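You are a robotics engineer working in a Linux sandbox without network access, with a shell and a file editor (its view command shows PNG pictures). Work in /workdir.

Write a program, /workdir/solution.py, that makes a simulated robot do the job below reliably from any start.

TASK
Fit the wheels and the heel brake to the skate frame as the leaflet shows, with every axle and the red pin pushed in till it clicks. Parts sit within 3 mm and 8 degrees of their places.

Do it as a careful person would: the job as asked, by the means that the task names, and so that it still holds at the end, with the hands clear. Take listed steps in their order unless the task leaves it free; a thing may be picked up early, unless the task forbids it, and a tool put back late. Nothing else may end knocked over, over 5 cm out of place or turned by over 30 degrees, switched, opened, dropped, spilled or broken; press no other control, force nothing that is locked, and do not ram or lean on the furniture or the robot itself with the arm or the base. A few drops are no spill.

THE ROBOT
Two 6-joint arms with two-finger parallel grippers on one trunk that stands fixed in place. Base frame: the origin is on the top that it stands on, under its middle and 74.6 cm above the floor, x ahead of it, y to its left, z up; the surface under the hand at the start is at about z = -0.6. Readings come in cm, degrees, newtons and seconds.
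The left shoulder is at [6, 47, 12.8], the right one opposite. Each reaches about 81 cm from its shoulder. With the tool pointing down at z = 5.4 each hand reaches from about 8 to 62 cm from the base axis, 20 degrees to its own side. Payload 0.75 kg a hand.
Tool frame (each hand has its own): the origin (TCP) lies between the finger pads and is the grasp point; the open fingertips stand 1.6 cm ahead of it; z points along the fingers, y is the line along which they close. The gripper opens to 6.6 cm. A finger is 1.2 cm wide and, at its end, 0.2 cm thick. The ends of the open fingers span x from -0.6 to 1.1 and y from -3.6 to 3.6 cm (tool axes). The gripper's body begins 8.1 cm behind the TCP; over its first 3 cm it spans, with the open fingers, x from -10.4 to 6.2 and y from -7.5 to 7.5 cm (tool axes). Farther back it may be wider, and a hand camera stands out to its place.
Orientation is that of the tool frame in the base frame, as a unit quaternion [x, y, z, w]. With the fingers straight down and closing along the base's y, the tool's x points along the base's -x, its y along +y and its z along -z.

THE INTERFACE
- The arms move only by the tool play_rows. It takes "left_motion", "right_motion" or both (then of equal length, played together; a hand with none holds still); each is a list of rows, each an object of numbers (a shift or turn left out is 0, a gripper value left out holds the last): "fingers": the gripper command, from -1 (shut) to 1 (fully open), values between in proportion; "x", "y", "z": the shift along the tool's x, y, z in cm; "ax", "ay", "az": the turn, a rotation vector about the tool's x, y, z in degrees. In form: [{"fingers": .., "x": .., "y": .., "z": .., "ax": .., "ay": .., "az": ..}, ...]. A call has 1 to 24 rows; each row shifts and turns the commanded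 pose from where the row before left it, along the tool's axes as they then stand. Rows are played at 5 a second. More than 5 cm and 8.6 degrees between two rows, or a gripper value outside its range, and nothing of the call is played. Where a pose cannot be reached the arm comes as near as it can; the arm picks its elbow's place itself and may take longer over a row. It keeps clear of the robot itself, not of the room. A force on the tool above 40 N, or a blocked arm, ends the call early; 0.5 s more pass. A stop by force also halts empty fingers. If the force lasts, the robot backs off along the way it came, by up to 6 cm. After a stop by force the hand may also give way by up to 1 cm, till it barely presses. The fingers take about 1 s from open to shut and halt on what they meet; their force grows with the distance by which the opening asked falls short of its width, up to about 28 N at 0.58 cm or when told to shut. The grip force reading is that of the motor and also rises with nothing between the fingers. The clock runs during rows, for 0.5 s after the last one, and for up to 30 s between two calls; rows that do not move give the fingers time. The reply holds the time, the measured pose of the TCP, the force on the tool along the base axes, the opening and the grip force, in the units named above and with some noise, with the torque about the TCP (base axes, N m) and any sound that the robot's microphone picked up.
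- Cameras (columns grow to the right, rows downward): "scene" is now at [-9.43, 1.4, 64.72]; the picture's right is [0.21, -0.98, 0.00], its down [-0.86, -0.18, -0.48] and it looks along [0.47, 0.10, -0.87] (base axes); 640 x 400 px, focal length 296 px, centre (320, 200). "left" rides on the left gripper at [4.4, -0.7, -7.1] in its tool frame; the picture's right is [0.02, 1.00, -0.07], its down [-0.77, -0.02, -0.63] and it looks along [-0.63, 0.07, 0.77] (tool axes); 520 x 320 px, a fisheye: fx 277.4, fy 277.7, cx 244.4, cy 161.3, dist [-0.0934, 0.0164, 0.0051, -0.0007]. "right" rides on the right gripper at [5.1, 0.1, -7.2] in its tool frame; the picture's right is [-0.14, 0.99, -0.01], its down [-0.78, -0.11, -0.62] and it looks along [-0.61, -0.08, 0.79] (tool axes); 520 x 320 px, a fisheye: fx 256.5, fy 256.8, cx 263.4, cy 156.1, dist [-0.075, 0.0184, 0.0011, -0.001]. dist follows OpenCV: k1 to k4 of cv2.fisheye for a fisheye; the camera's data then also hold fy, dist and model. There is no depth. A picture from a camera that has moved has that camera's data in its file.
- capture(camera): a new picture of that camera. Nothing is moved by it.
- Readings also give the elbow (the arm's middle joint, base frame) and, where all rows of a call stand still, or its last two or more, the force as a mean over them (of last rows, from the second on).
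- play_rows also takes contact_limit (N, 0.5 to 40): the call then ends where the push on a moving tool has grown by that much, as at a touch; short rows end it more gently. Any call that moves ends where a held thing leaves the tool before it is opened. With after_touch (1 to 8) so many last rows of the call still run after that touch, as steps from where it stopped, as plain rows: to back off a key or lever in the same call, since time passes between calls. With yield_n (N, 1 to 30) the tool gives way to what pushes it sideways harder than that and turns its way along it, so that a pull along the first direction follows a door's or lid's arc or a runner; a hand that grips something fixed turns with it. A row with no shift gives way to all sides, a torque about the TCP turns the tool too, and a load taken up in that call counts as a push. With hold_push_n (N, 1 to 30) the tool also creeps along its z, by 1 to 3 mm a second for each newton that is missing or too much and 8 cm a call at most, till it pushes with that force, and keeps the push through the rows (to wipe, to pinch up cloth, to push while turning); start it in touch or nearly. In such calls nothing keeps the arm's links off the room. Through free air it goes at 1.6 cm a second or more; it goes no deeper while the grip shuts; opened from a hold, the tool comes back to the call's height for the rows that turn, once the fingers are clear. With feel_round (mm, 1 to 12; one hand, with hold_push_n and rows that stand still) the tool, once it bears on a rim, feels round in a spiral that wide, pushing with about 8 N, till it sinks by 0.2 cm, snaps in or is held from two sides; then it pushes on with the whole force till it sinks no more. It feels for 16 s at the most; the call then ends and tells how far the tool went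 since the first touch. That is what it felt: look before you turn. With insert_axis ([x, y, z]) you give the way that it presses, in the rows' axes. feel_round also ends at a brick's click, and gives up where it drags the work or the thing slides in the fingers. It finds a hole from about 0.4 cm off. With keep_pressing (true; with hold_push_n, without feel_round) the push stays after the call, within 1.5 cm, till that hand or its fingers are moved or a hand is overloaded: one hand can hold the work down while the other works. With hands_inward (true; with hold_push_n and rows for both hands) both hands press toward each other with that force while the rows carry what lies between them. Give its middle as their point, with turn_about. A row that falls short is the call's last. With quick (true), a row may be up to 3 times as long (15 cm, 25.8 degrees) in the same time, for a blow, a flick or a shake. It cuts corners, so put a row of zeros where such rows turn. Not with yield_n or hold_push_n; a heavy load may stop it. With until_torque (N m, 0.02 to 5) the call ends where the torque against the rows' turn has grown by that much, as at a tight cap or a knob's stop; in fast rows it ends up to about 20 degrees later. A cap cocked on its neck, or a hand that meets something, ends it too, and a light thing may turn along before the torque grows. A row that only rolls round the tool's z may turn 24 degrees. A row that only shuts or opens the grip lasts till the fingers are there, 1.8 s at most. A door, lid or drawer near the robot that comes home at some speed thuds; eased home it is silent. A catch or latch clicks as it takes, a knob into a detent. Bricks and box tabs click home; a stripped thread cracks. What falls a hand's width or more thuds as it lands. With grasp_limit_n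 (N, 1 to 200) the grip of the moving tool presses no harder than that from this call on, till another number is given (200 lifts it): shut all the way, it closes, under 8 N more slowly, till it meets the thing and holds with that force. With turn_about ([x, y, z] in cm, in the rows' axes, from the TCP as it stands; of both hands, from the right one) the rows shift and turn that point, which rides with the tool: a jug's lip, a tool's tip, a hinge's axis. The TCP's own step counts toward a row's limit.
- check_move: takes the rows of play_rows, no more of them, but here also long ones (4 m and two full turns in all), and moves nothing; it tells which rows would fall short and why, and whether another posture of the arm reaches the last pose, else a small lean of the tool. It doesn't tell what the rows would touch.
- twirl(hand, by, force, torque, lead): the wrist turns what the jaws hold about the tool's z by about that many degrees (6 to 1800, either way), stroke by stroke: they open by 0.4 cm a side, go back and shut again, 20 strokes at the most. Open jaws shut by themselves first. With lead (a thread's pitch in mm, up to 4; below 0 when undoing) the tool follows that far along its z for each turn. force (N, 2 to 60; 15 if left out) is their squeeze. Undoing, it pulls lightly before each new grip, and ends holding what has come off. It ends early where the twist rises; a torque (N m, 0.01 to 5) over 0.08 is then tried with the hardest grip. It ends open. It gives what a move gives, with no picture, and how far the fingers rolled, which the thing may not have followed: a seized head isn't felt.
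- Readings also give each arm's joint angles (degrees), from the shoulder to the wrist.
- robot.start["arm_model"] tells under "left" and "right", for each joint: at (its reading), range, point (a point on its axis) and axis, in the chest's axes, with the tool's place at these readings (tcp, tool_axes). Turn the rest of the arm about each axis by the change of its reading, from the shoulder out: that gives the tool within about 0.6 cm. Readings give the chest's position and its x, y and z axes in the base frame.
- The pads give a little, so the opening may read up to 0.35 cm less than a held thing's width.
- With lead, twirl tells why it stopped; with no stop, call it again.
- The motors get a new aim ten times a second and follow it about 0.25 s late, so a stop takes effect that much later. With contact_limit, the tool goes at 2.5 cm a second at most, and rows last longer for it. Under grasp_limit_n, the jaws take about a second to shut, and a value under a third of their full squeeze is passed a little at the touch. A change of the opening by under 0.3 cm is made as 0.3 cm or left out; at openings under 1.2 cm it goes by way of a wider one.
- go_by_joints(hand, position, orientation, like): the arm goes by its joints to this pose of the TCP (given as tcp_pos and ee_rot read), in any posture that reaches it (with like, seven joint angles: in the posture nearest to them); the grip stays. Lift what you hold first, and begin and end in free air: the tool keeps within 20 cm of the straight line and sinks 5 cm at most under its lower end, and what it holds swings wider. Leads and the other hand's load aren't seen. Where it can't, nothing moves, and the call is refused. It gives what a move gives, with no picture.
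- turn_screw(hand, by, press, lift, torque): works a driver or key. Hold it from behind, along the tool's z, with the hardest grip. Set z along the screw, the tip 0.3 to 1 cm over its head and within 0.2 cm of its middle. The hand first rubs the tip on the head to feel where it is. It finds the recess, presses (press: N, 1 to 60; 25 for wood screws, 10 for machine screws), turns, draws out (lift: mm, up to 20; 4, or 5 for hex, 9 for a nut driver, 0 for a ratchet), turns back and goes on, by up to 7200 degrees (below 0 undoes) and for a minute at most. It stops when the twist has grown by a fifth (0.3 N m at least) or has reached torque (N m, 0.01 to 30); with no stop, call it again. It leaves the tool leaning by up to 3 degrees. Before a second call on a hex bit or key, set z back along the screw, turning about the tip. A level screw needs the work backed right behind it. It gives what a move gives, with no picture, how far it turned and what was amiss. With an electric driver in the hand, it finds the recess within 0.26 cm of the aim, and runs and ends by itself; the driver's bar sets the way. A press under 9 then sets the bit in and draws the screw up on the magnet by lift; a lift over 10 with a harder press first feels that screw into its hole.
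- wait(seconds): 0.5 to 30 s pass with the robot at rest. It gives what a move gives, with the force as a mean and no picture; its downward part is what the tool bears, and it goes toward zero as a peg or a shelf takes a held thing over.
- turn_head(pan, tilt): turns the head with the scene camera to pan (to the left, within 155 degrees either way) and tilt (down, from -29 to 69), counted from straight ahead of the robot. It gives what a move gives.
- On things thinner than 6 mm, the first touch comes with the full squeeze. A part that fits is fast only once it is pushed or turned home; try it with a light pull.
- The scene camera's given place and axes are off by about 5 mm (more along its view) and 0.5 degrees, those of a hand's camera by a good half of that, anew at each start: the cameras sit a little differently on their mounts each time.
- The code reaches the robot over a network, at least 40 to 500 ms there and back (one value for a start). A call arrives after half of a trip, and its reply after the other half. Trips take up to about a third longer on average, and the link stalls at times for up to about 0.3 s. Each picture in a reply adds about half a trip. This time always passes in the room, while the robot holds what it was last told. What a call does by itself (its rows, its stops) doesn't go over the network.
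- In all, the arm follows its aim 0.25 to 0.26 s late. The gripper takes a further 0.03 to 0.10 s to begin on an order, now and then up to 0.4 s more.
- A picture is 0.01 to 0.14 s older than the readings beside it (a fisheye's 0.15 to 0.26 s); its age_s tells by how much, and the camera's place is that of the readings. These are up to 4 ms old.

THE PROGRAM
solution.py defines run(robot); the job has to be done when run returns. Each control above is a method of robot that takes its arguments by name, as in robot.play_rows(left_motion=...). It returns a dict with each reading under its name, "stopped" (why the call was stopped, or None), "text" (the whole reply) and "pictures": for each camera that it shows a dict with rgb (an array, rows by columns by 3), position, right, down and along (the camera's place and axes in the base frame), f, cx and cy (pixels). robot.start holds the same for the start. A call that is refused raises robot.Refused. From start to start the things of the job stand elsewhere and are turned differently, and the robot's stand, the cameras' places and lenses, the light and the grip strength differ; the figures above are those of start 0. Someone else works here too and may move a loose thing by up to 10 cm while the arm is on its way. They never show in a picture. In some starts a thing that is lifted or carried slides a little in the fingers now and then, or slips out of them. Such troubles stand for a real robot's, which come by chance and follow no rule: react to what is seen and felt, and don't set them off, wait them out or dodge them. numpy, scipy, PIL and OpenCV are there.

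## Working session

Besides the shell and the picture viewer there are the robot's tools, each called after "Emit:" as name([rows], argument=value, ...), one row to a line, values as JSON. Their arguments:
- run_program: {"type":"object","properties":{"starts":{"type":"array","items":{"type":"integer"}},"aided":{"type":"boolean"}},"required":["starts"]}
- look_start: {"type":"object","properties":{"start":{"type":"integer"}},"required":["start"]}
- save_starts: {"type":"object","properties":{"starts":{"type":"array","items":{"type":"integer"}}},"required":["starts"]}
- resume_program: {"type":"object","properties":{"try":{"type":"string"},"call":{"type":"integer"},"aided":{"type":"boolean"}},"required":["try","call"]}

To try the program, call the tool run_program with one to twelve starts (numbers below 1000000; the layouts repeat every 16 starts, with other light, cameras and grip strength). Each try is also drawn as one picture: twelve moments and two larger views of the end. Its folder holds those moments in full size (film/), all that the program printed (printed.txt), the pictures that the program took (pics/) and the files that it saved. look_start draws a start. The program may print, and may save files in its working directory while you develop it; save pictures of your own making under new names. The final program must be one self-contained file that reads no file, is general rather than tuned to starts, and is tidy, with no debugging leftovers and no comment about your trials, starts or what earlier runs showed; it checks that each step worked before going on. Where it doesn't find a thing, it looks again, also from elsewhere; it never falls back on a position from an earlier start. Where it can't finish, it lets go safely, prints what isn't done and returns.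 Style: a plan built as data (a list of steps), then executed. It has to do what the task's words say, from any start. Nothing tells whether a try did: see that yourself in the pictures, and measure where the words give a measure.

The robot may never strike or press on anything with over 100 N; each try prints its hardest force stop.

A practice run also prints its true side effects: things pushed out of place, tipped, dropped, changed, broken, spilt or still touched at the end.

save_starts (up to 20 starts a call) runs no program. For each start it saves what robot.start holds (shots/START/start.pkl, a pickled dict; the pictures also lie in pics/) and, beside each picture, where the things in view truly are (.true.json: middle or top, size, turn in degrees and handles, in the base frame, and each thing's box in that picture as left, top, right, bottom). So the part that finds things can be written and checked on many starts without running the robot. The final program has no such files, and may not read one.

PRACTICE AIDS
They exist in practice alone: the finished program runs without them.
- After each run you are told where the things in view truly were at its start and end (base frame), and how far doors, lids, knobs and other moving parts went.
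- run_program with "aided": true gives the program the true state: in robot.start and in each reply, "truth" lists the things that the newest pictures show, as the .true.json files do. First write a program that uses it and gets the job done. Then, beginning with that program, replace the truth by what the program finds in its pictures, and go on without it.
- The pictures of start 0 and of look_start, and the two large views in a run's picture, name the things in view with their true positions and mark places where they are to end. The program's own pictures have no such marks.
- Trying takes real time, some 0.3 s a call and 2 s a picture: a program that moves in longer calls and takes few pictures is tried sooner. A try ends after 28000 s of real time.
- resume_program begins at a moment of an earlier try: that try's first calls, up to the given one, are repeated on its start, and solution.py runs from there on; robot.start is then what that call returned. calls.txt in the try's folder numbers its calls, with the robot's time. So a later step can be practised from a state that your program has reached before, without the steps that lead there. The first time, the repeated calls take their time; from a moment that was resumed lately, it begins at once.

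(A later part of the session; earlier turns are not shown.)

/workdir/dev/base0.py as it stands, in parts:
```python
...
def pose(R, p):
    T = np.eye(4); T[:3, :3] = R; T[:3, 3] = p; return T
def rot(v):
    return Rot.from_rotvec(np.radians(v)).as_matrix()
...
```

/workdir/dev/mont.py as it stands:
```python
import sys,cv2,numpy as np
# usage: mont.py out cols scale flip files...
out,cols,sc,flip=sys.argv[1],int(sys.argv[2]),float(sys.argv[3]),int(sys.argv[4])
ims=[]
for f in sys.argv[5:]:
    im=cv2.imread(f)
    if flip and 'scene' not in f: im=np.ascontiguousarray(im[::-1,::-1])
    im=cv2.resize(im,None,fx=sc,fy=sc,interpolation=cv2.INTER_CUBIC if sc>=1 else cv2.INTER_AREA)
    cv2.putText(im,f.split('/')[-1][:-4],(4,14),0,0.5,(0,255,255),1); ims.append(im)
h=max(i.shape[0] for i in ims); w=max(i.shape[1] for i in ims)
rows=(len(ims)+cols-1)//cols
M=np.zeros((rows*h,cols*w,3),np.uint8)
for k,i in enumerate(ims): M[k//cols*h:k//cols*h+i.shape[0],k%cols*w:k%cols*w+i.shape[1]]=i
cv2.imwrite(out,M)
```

View /tmp/a.png

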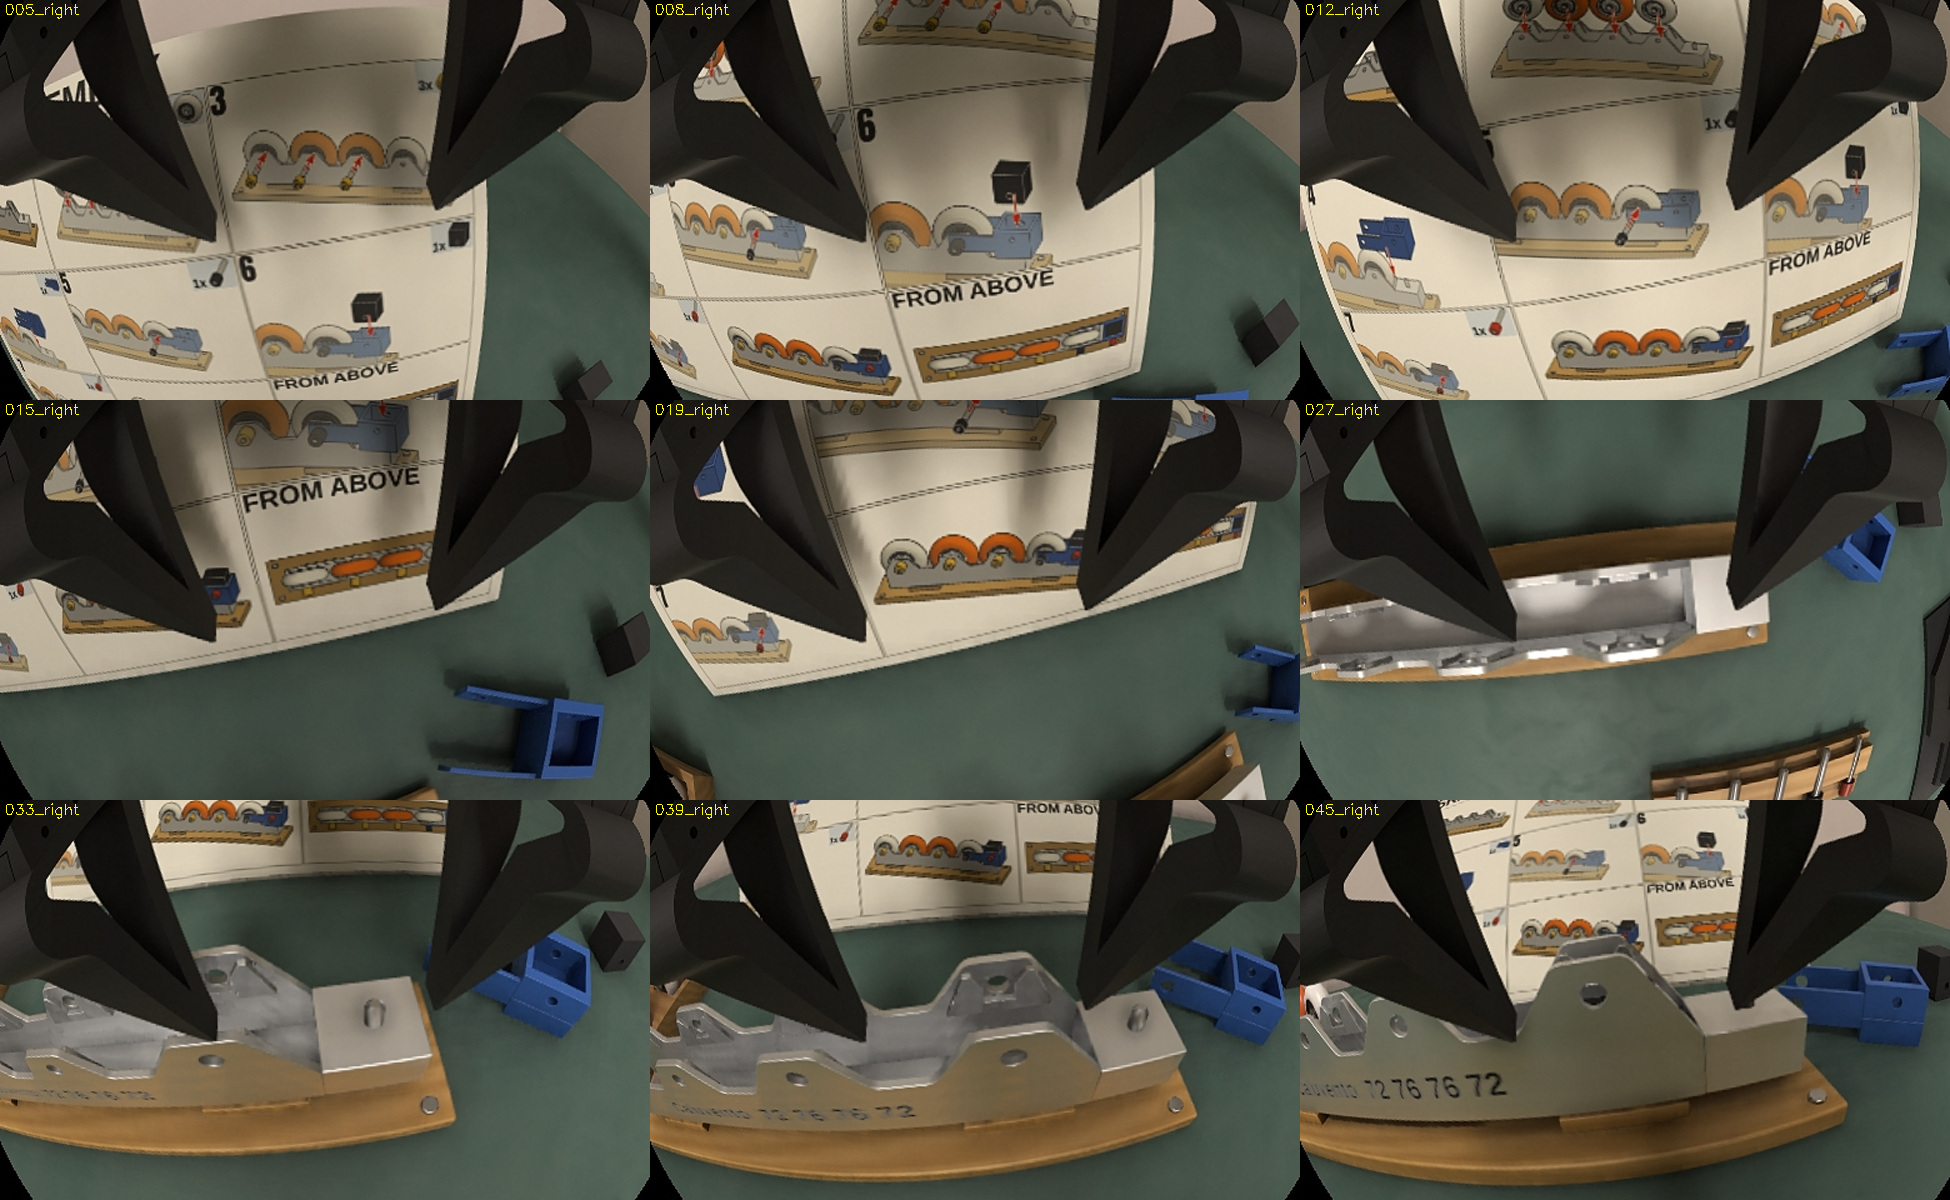

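View /tmp/b.png

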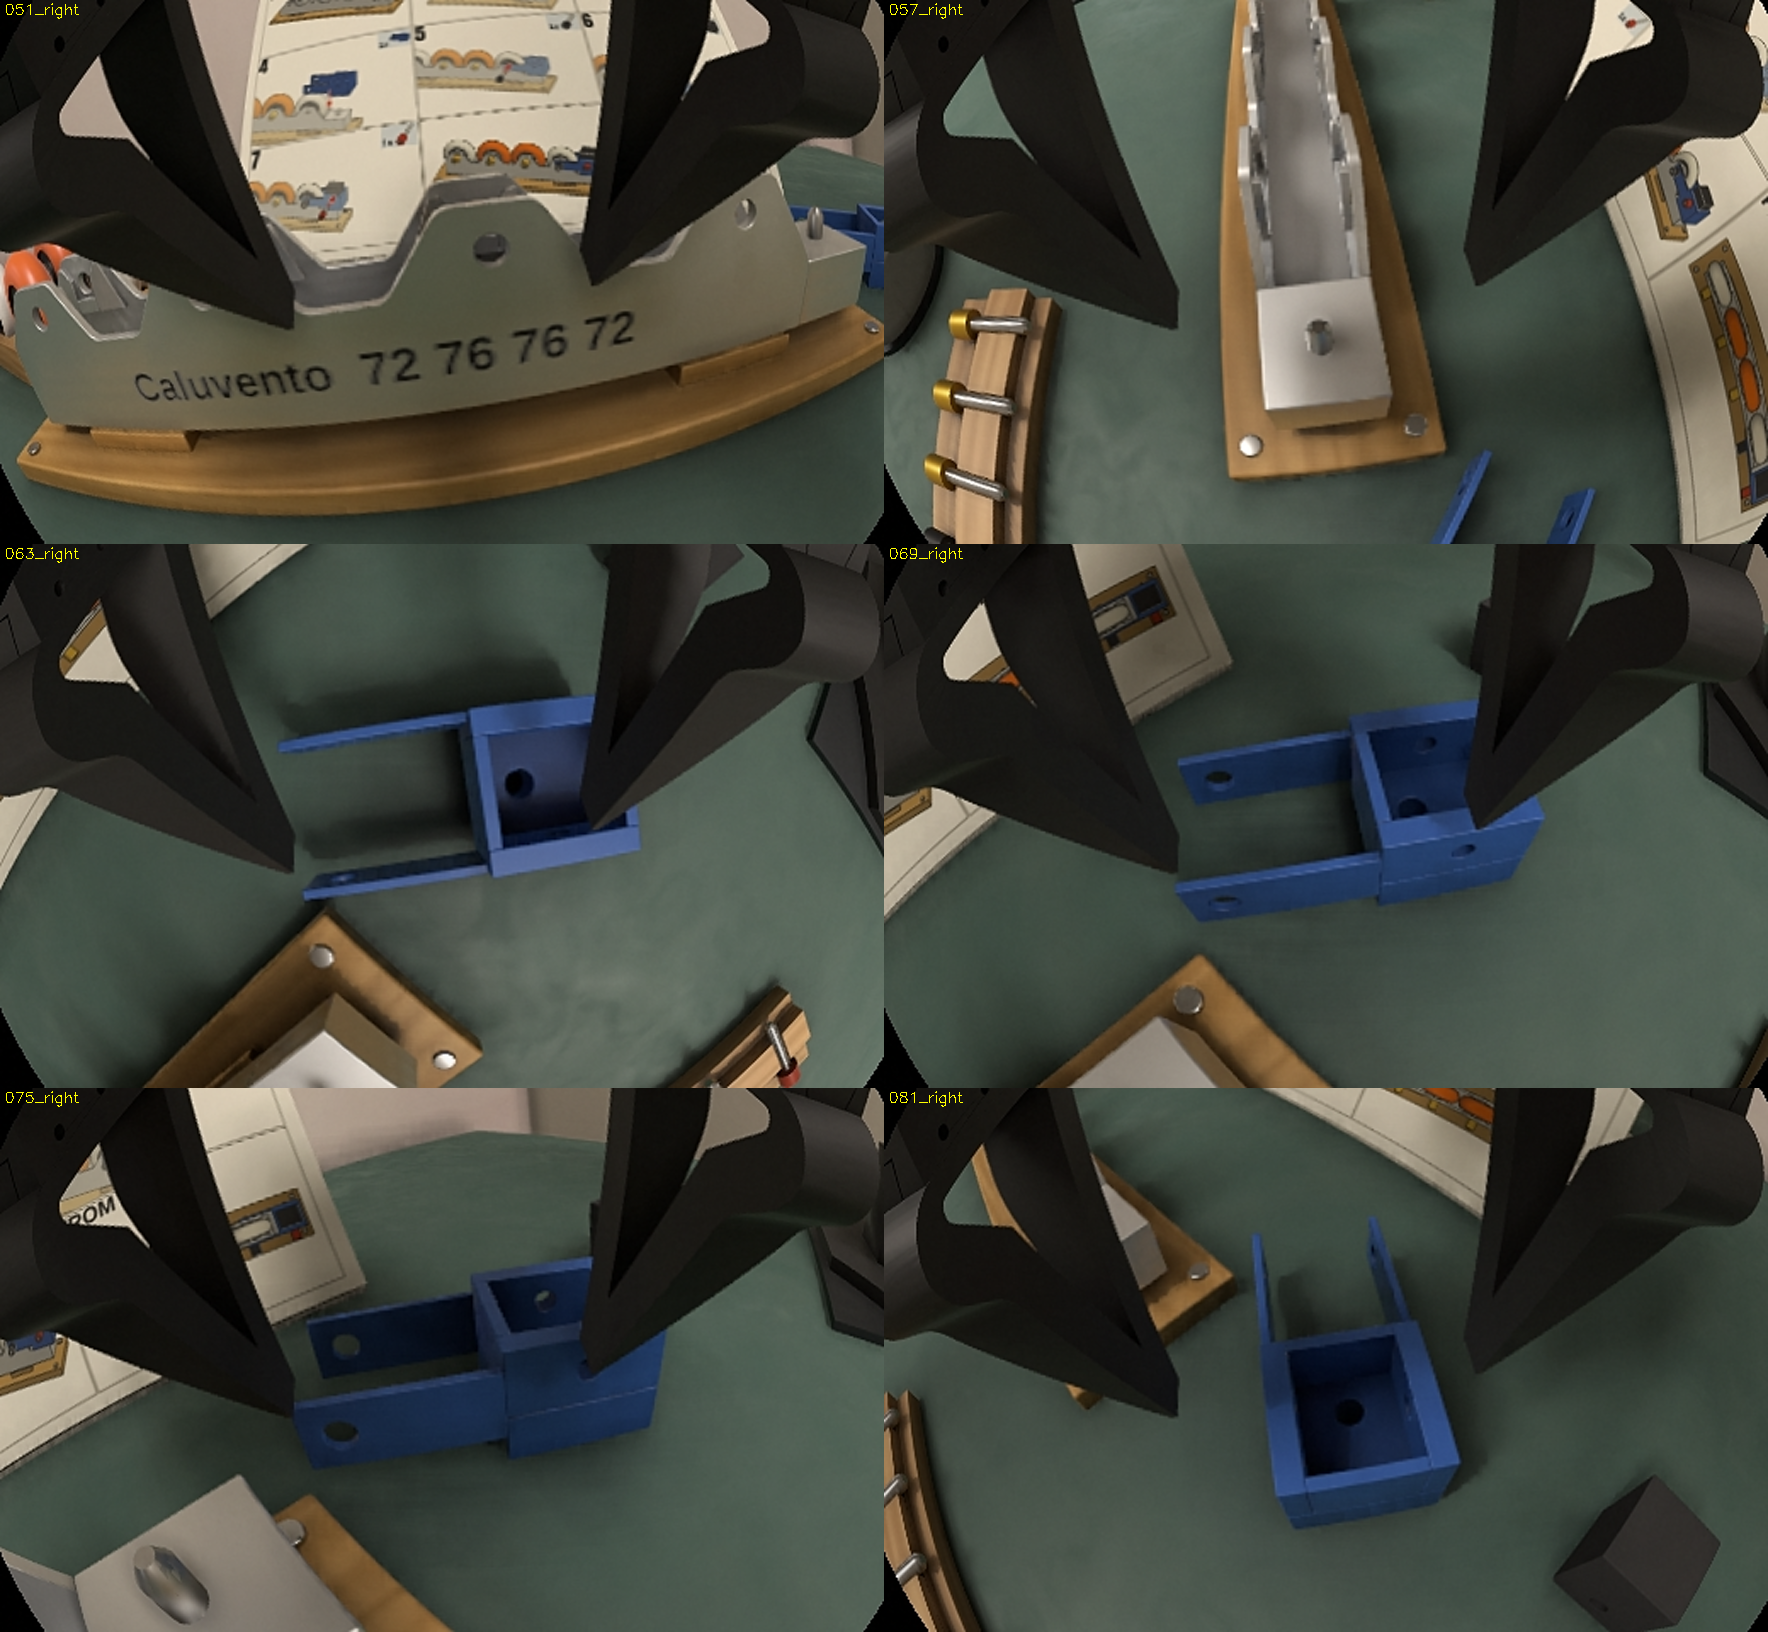

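View /tmp/c.png

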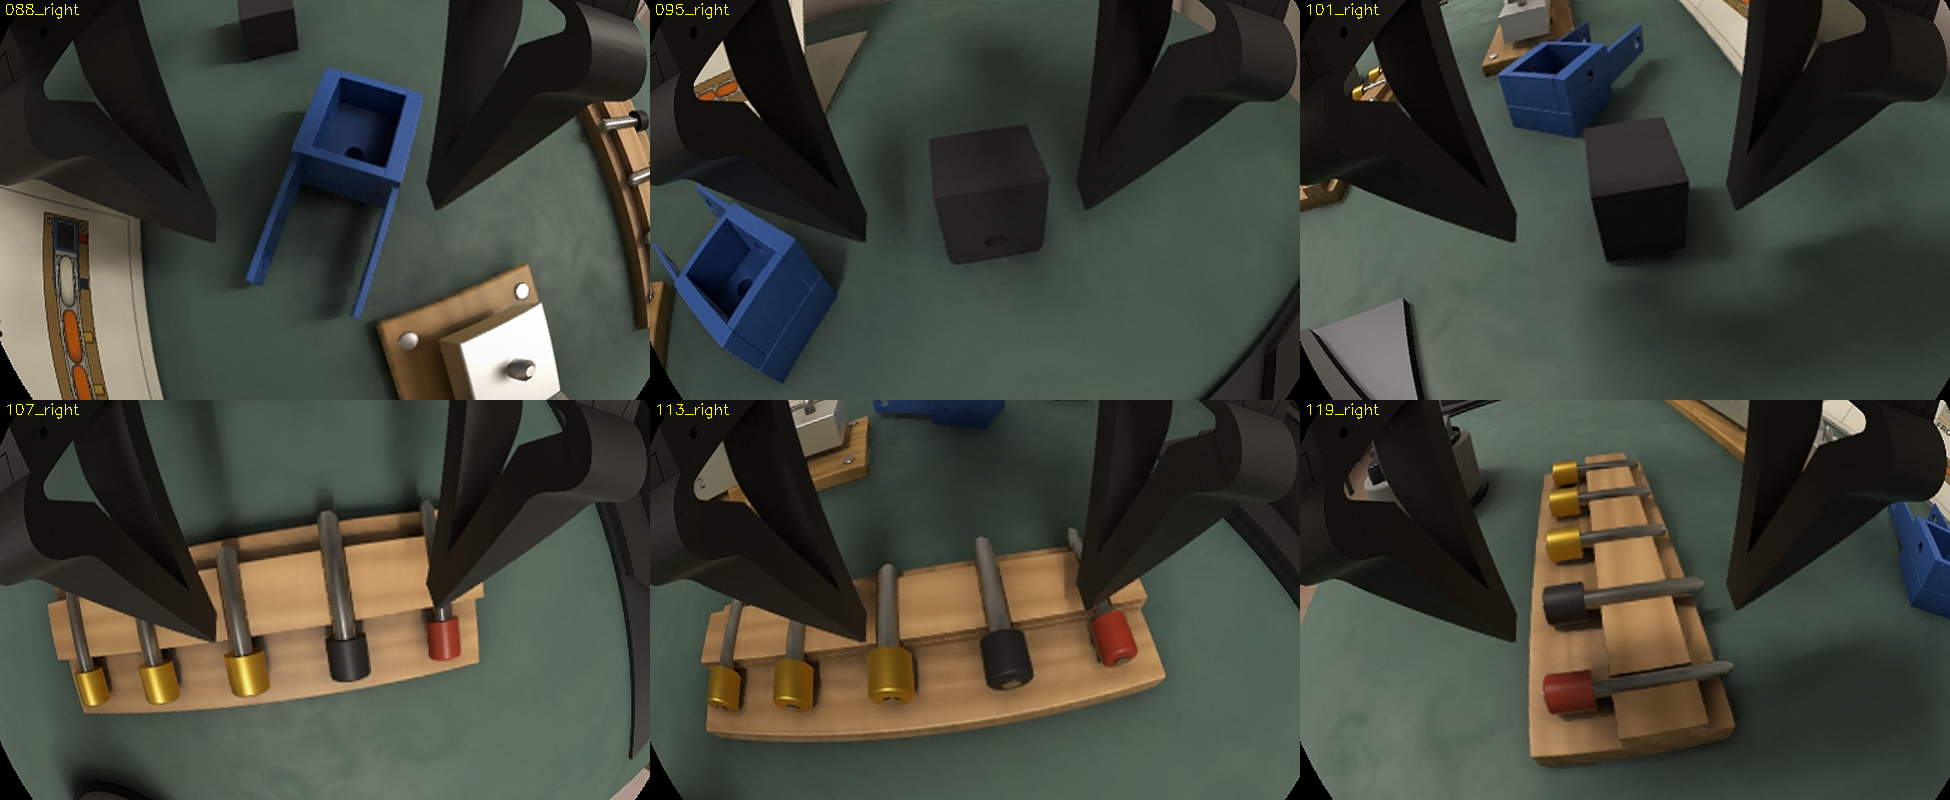

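View /tmp/d.png

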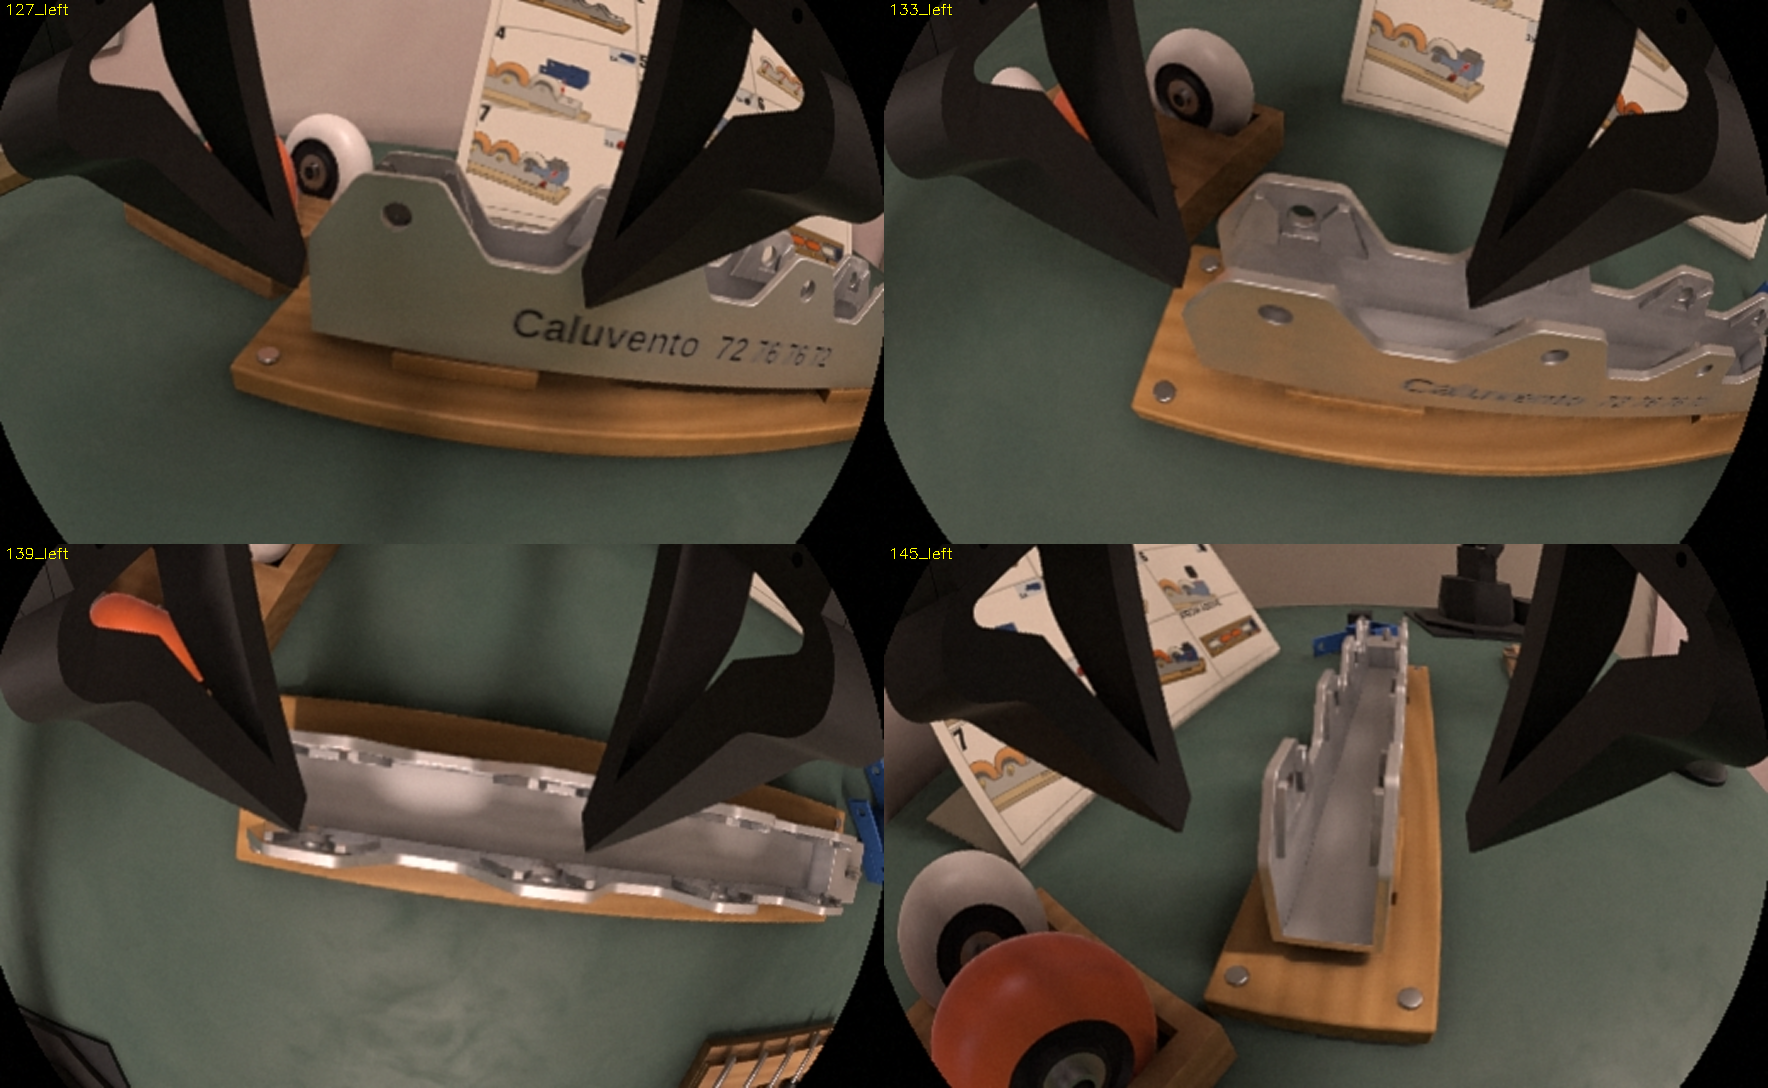

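```bash
cd /workdir
cat > dev/ba0.py <<'EOF'
import sys; sys.path.insert(0,'/workdir/dev')
from base0 import *
import json
from scipy.optimize import least_squares
D='/workdir/runs/004_start2/pics/'
def cam(n):
    j=json.load(open(D+n+'.json')); j['T']=pose(Rot.from_matrix(np.c_[j['right'],j['down'],j['along']]).as_matrix(),j['position']); return j
def proj(j,P):
    r=np.hypot(P[...,0],P[...,1]); t=np.arctan2(r,P[...,2]); k=j['dist']
    s=t*(1+k[0]*t**2+k[1]*t**4+k[2]*t**6+k[3]*t**8)/r
    return np.stack([j['f']*s*P[...,0]+j['cx'],j['fy']*s*P[...,1]+j['cy']],-1)
par=dict(p=8,H=7,w=1.9,wi=1.55,top=1.1,tw=1.1,vw=2.8,val=1,y0=15,zb=2,ze=6,bt=1.2,bw=3.5,b0=17,b1=-21,sx=2.7,s0=16,s1=-20,k0=-16,k1=-20,kz=5,kb=3,py=-18,pz=6.2,kw=1.9)
def tile(sc,cols,k,u,v):
    w,h=round(520*sc),round(320*sc)
    return np.array([519-((u-k%cols*w+.5)/sc-.5),319-((v-k//cols*h+.5)/sc-.5)])
obs={
'127_left':(1.7,2,0,[('-w,y0,zb',313,332),('-w,y0,ze',310,238),('-w,1.5*p+tw,H+top',365,174),('-w,1.5*p-tw,H+top',440,184),('-w,1.5*p-vw,H-val',488,264),('-w,1.5*p,H',397,214),('-bw,b0,bt',231,368),('-bw,b0,0',235,389),('-sx,s0,bt+.1',268,355),('-w,-.5*p,H',807,290)]),
'133_left':(1.7,2,1,[('-w,1.5*p,H',1273,314),('-w,.5*p,H',1555,356),('-w,-.5*p,H',1705,369),('wi,1.5*p,H',1302,213),('-sx,s0,bt+.1',1164,391),('sx,s0,bt+.1',1211,264),('-bw,b0,bt',1132,407),('bw,b0,bt',1192,247)]),
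'145_left':(1.7,2,3,[('sx,s0,bt+.1',1237,976),('-sx,s0,bt+.1',1410,998),('bw,b0,bt',1204,1000),('-bw,b0,bt',1437,1031),('w,y0,zb',1272,946),('-w,y0,zb',1381,954),('-bw,b1,bt',1427,667)]),
'051_right':(1.7,2,0,[('-w,-.5*p,H',489,247),('-w,-1.5*p,H',745,212),('-w,1.5*p,H',39,317),('-sx,s0,bt+.1',34,449),('-sx,s1,bt+.1',871,326),('-w,y0,zb',50,425),('-w,-.5*p+tw,H+top',441,207),('-w,-.5*p-tw,H+top',531,195),('-w,-.5*p+vw,H-val',388,303),('0,py,pz',815,207),('-bw,b0,bt',17,460)]),
'057_right':(1.7,2,1,[('-sx,s1,bt+.1',1250,445),('sx,s1,bt+.1',1415,425),('-bw,b1,bt',1229,478),('bw,b1,bt',1446,451),('-kw,k0,kz',1258,289),('kw,k0,kz',1369,278),('-kw,k1,kz',1263,411),('kw,k1,kz',1391,397),('0,py,pz',1319,327)]),
'033_right':(1.25,3,6,[('-w,-1.5*p,H',211,1060),('-w,-.5*p,H',53,1069),('wi,-1.5*p,H',217,975),('-sx,s1,bt+.1',429,1104),('-bw,b1,bt',455,1119),('-kw,k0,kz',320,1076),('kw,k0,kz',313,989),('-kw,k1,kz',432,1056),('kw,k1,kz',409,977),('0,py,pz',374,1004)]),
'039_right':(1.25,3,7,[('-w,-1.5*p,H',1013,1057),('-w,-.5*p,H',797,1078),('-w,.5*p,H',679,1078),('wi,-1.5*p,H',997,983),('-sx,s1,bt+.1',1176,1104),('-bw,b1,bt',1197,1116),('-kw,k0,kz',1101,1071),('-kw,k1,kz',1186,1051),('kw,k1,kz',1156,992),('0,py,pz',1141,1009)]),
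'045_right':(1.25,3,8,[('-w,-1.5*p,H',1593,995),('-w,-.5*p,H',1398,1023),('-sx,s1,bt+.1',1817,1096),('-bw,b1,bt',1847,1103),('-bw,b1,0',1843,1122),('-kw,k0,kz',1705,1035),('-kw,k1,kz',1806,1014),('-kw,k1,kb',1803,1070),('-w,k0,zb',1705,1094),('-w,-1.5*p+tw,H+top',1560,966),('-w,-1.5*p-tw,H+top',1624,957)]),
}
names=list(par); cams={n:cam(n) for n in obs}
def res(x,show=False):
    P=dict(zip(names,x)); F=pose(rot([0,0,x[len(names)+2]]),[x[len(names)],x[len(names)+1],-0.5]); r=[]
    for i,(n,(sc,c,k,o)) in enumerate(obs.items()):
        d=x[len(names)+3+6*i:][:6]; j=cams[n]; T=pose(rot(d[3:])@j['T'][:3,:3],j['T'][:3,3]+d[:3]); M=np.linalg.inv(T)@F
        X=np.array([eval(e,{},P) for e,_,_ in o]); e=proj(j,X@M[:3,:3].T+M[:3,3])-[tile(sc,c,k,u,v) for _,u,v in o]
        r+=[e.ravel(),d[:3]/.6,d[3:]/4]
        if show: print(n,d.round(2),np.hypot(*e.T).round(1))
    return np.concatenate(r+[(x[:len(names)]-list(par.values()))/3])
x=least_squares(res,np.r_[list(par.values()),31.5,2,-11,np.zeros(6*len(obs))],loss='soft_l1').x
res(x,True); print({k:round(float(v),2) for k,v in zip(names,x)},x[len(names):][:3])
print({k:round(float(v*8/x[0]),2) for k,v in zip(names,x)})
pickle.dump({n:np.linalg.inv(pose(rot(x[len(names)+3+6*i:][3:6])@cams[n]['T'][:3,:3],cams[n]['T'][:3,3]+x[len(names)+3+6*i:][:3]))@pose(rot([0,0,x[len(names)+2]]),[x[len(names)],x[len(names)+1],-0.5]) for i,n in enumerate(obs)},open('/tmp/ba0.pkl','wb'))
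EOF
python3 dev/ba0.py
```

```text
127_left [-0.06  0.37 -0.23 -2.99  2.96  0.4 ] [0.5 0.3 0.3 0.5 0.4 1.1 0.7 0.3 1.2 0.2]
133_left [ 0.07 -0.28 -0.33 -2.82 -0.35  2.5 ] [0.7 0.2 0.2 0.8 0.7 0.7 0.4 1.3]
145_left [-0.33  0.04 -0.44 -3.87 -2.08  3.81] [1.2 0.2 0.6 0.9 1.5 0.9 0.2]
051_right [ 0.17  0.22 -0.15  0.33 -1.01 -1.78] [1.2 0.9 0.3 0.3 0.6 0.9 1.1 1.2 0.3 0.1 1.3]
057_right [-0.05 -0.56  0.23 -1.77  0.48 -1.2 ] [0.7 0.8 0.6 0.5 0.3 1.4 1.4 0.2 0.5]
033_right [ 0.07 -0.06  0.16 -0.87  0.43 -1.55] [0.4 0.5 1.1 0.7 0.1 2.9 1.5 0.3 0.3 0.6]
039_right [ 0.   -0.07  0.09 -0.35 -0.41 -1.37] [0.1 0.3 0.4 0.7 1.4 0.3 0.7 0.6 1.4 0.6]
045_right [ 0.11  0.24 -0.1  -0.1  -0.97 -1.85] [1.6 0.6 0.3 0.5 0.7 0.1 1.3 1.6 1.2 3.4 0.9]
{'p': 7.92, 'H': 6.59, 'w': 1.92, 'wi': 1.67, 'top': 1.13, 'tw': 1.09, 'vw': 2.78, 'val': 1.1, 'y0': 14.68, 'zb': 1.84, 'ze': 5.45, 'bt': 1.07, 'bw': 3.98, 'b0': 17.13, 'b1': -21.24, 'sx': 3.02, 's0': 15.98, 's1': -20.09, 'k0': -15.45, 'k1': -19.76, 'kz': 4.49, 'kb': 1.94, 'py': -17.71, 'pz': 5.7, 'kw': 1.9} [ 31.73930564   2.01009014 -13.55334745]
{'p': 8.0, 'H': 6.66, 'w': 1.94, 'wi': 1.69, 'top': 1.14, 'tw': 1.1, 'vw': 2.81, 'val': 1.11, 'y0': 14.83, 'zb': 1.86, 'ze': 5.5, 'bt': 1.08, 'bw': 4.02, 'b0': 17.31, 'b1': -21.45, 'sx': 3.05, 's0': 16.14, 's1': -20.3, 'k0': -15.61, 'k1': -19.96, 'kz': 4.54, 'kb': 1.96, 'py': -17.89, 'pz': 5.76, 'kw': 1.92}
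```

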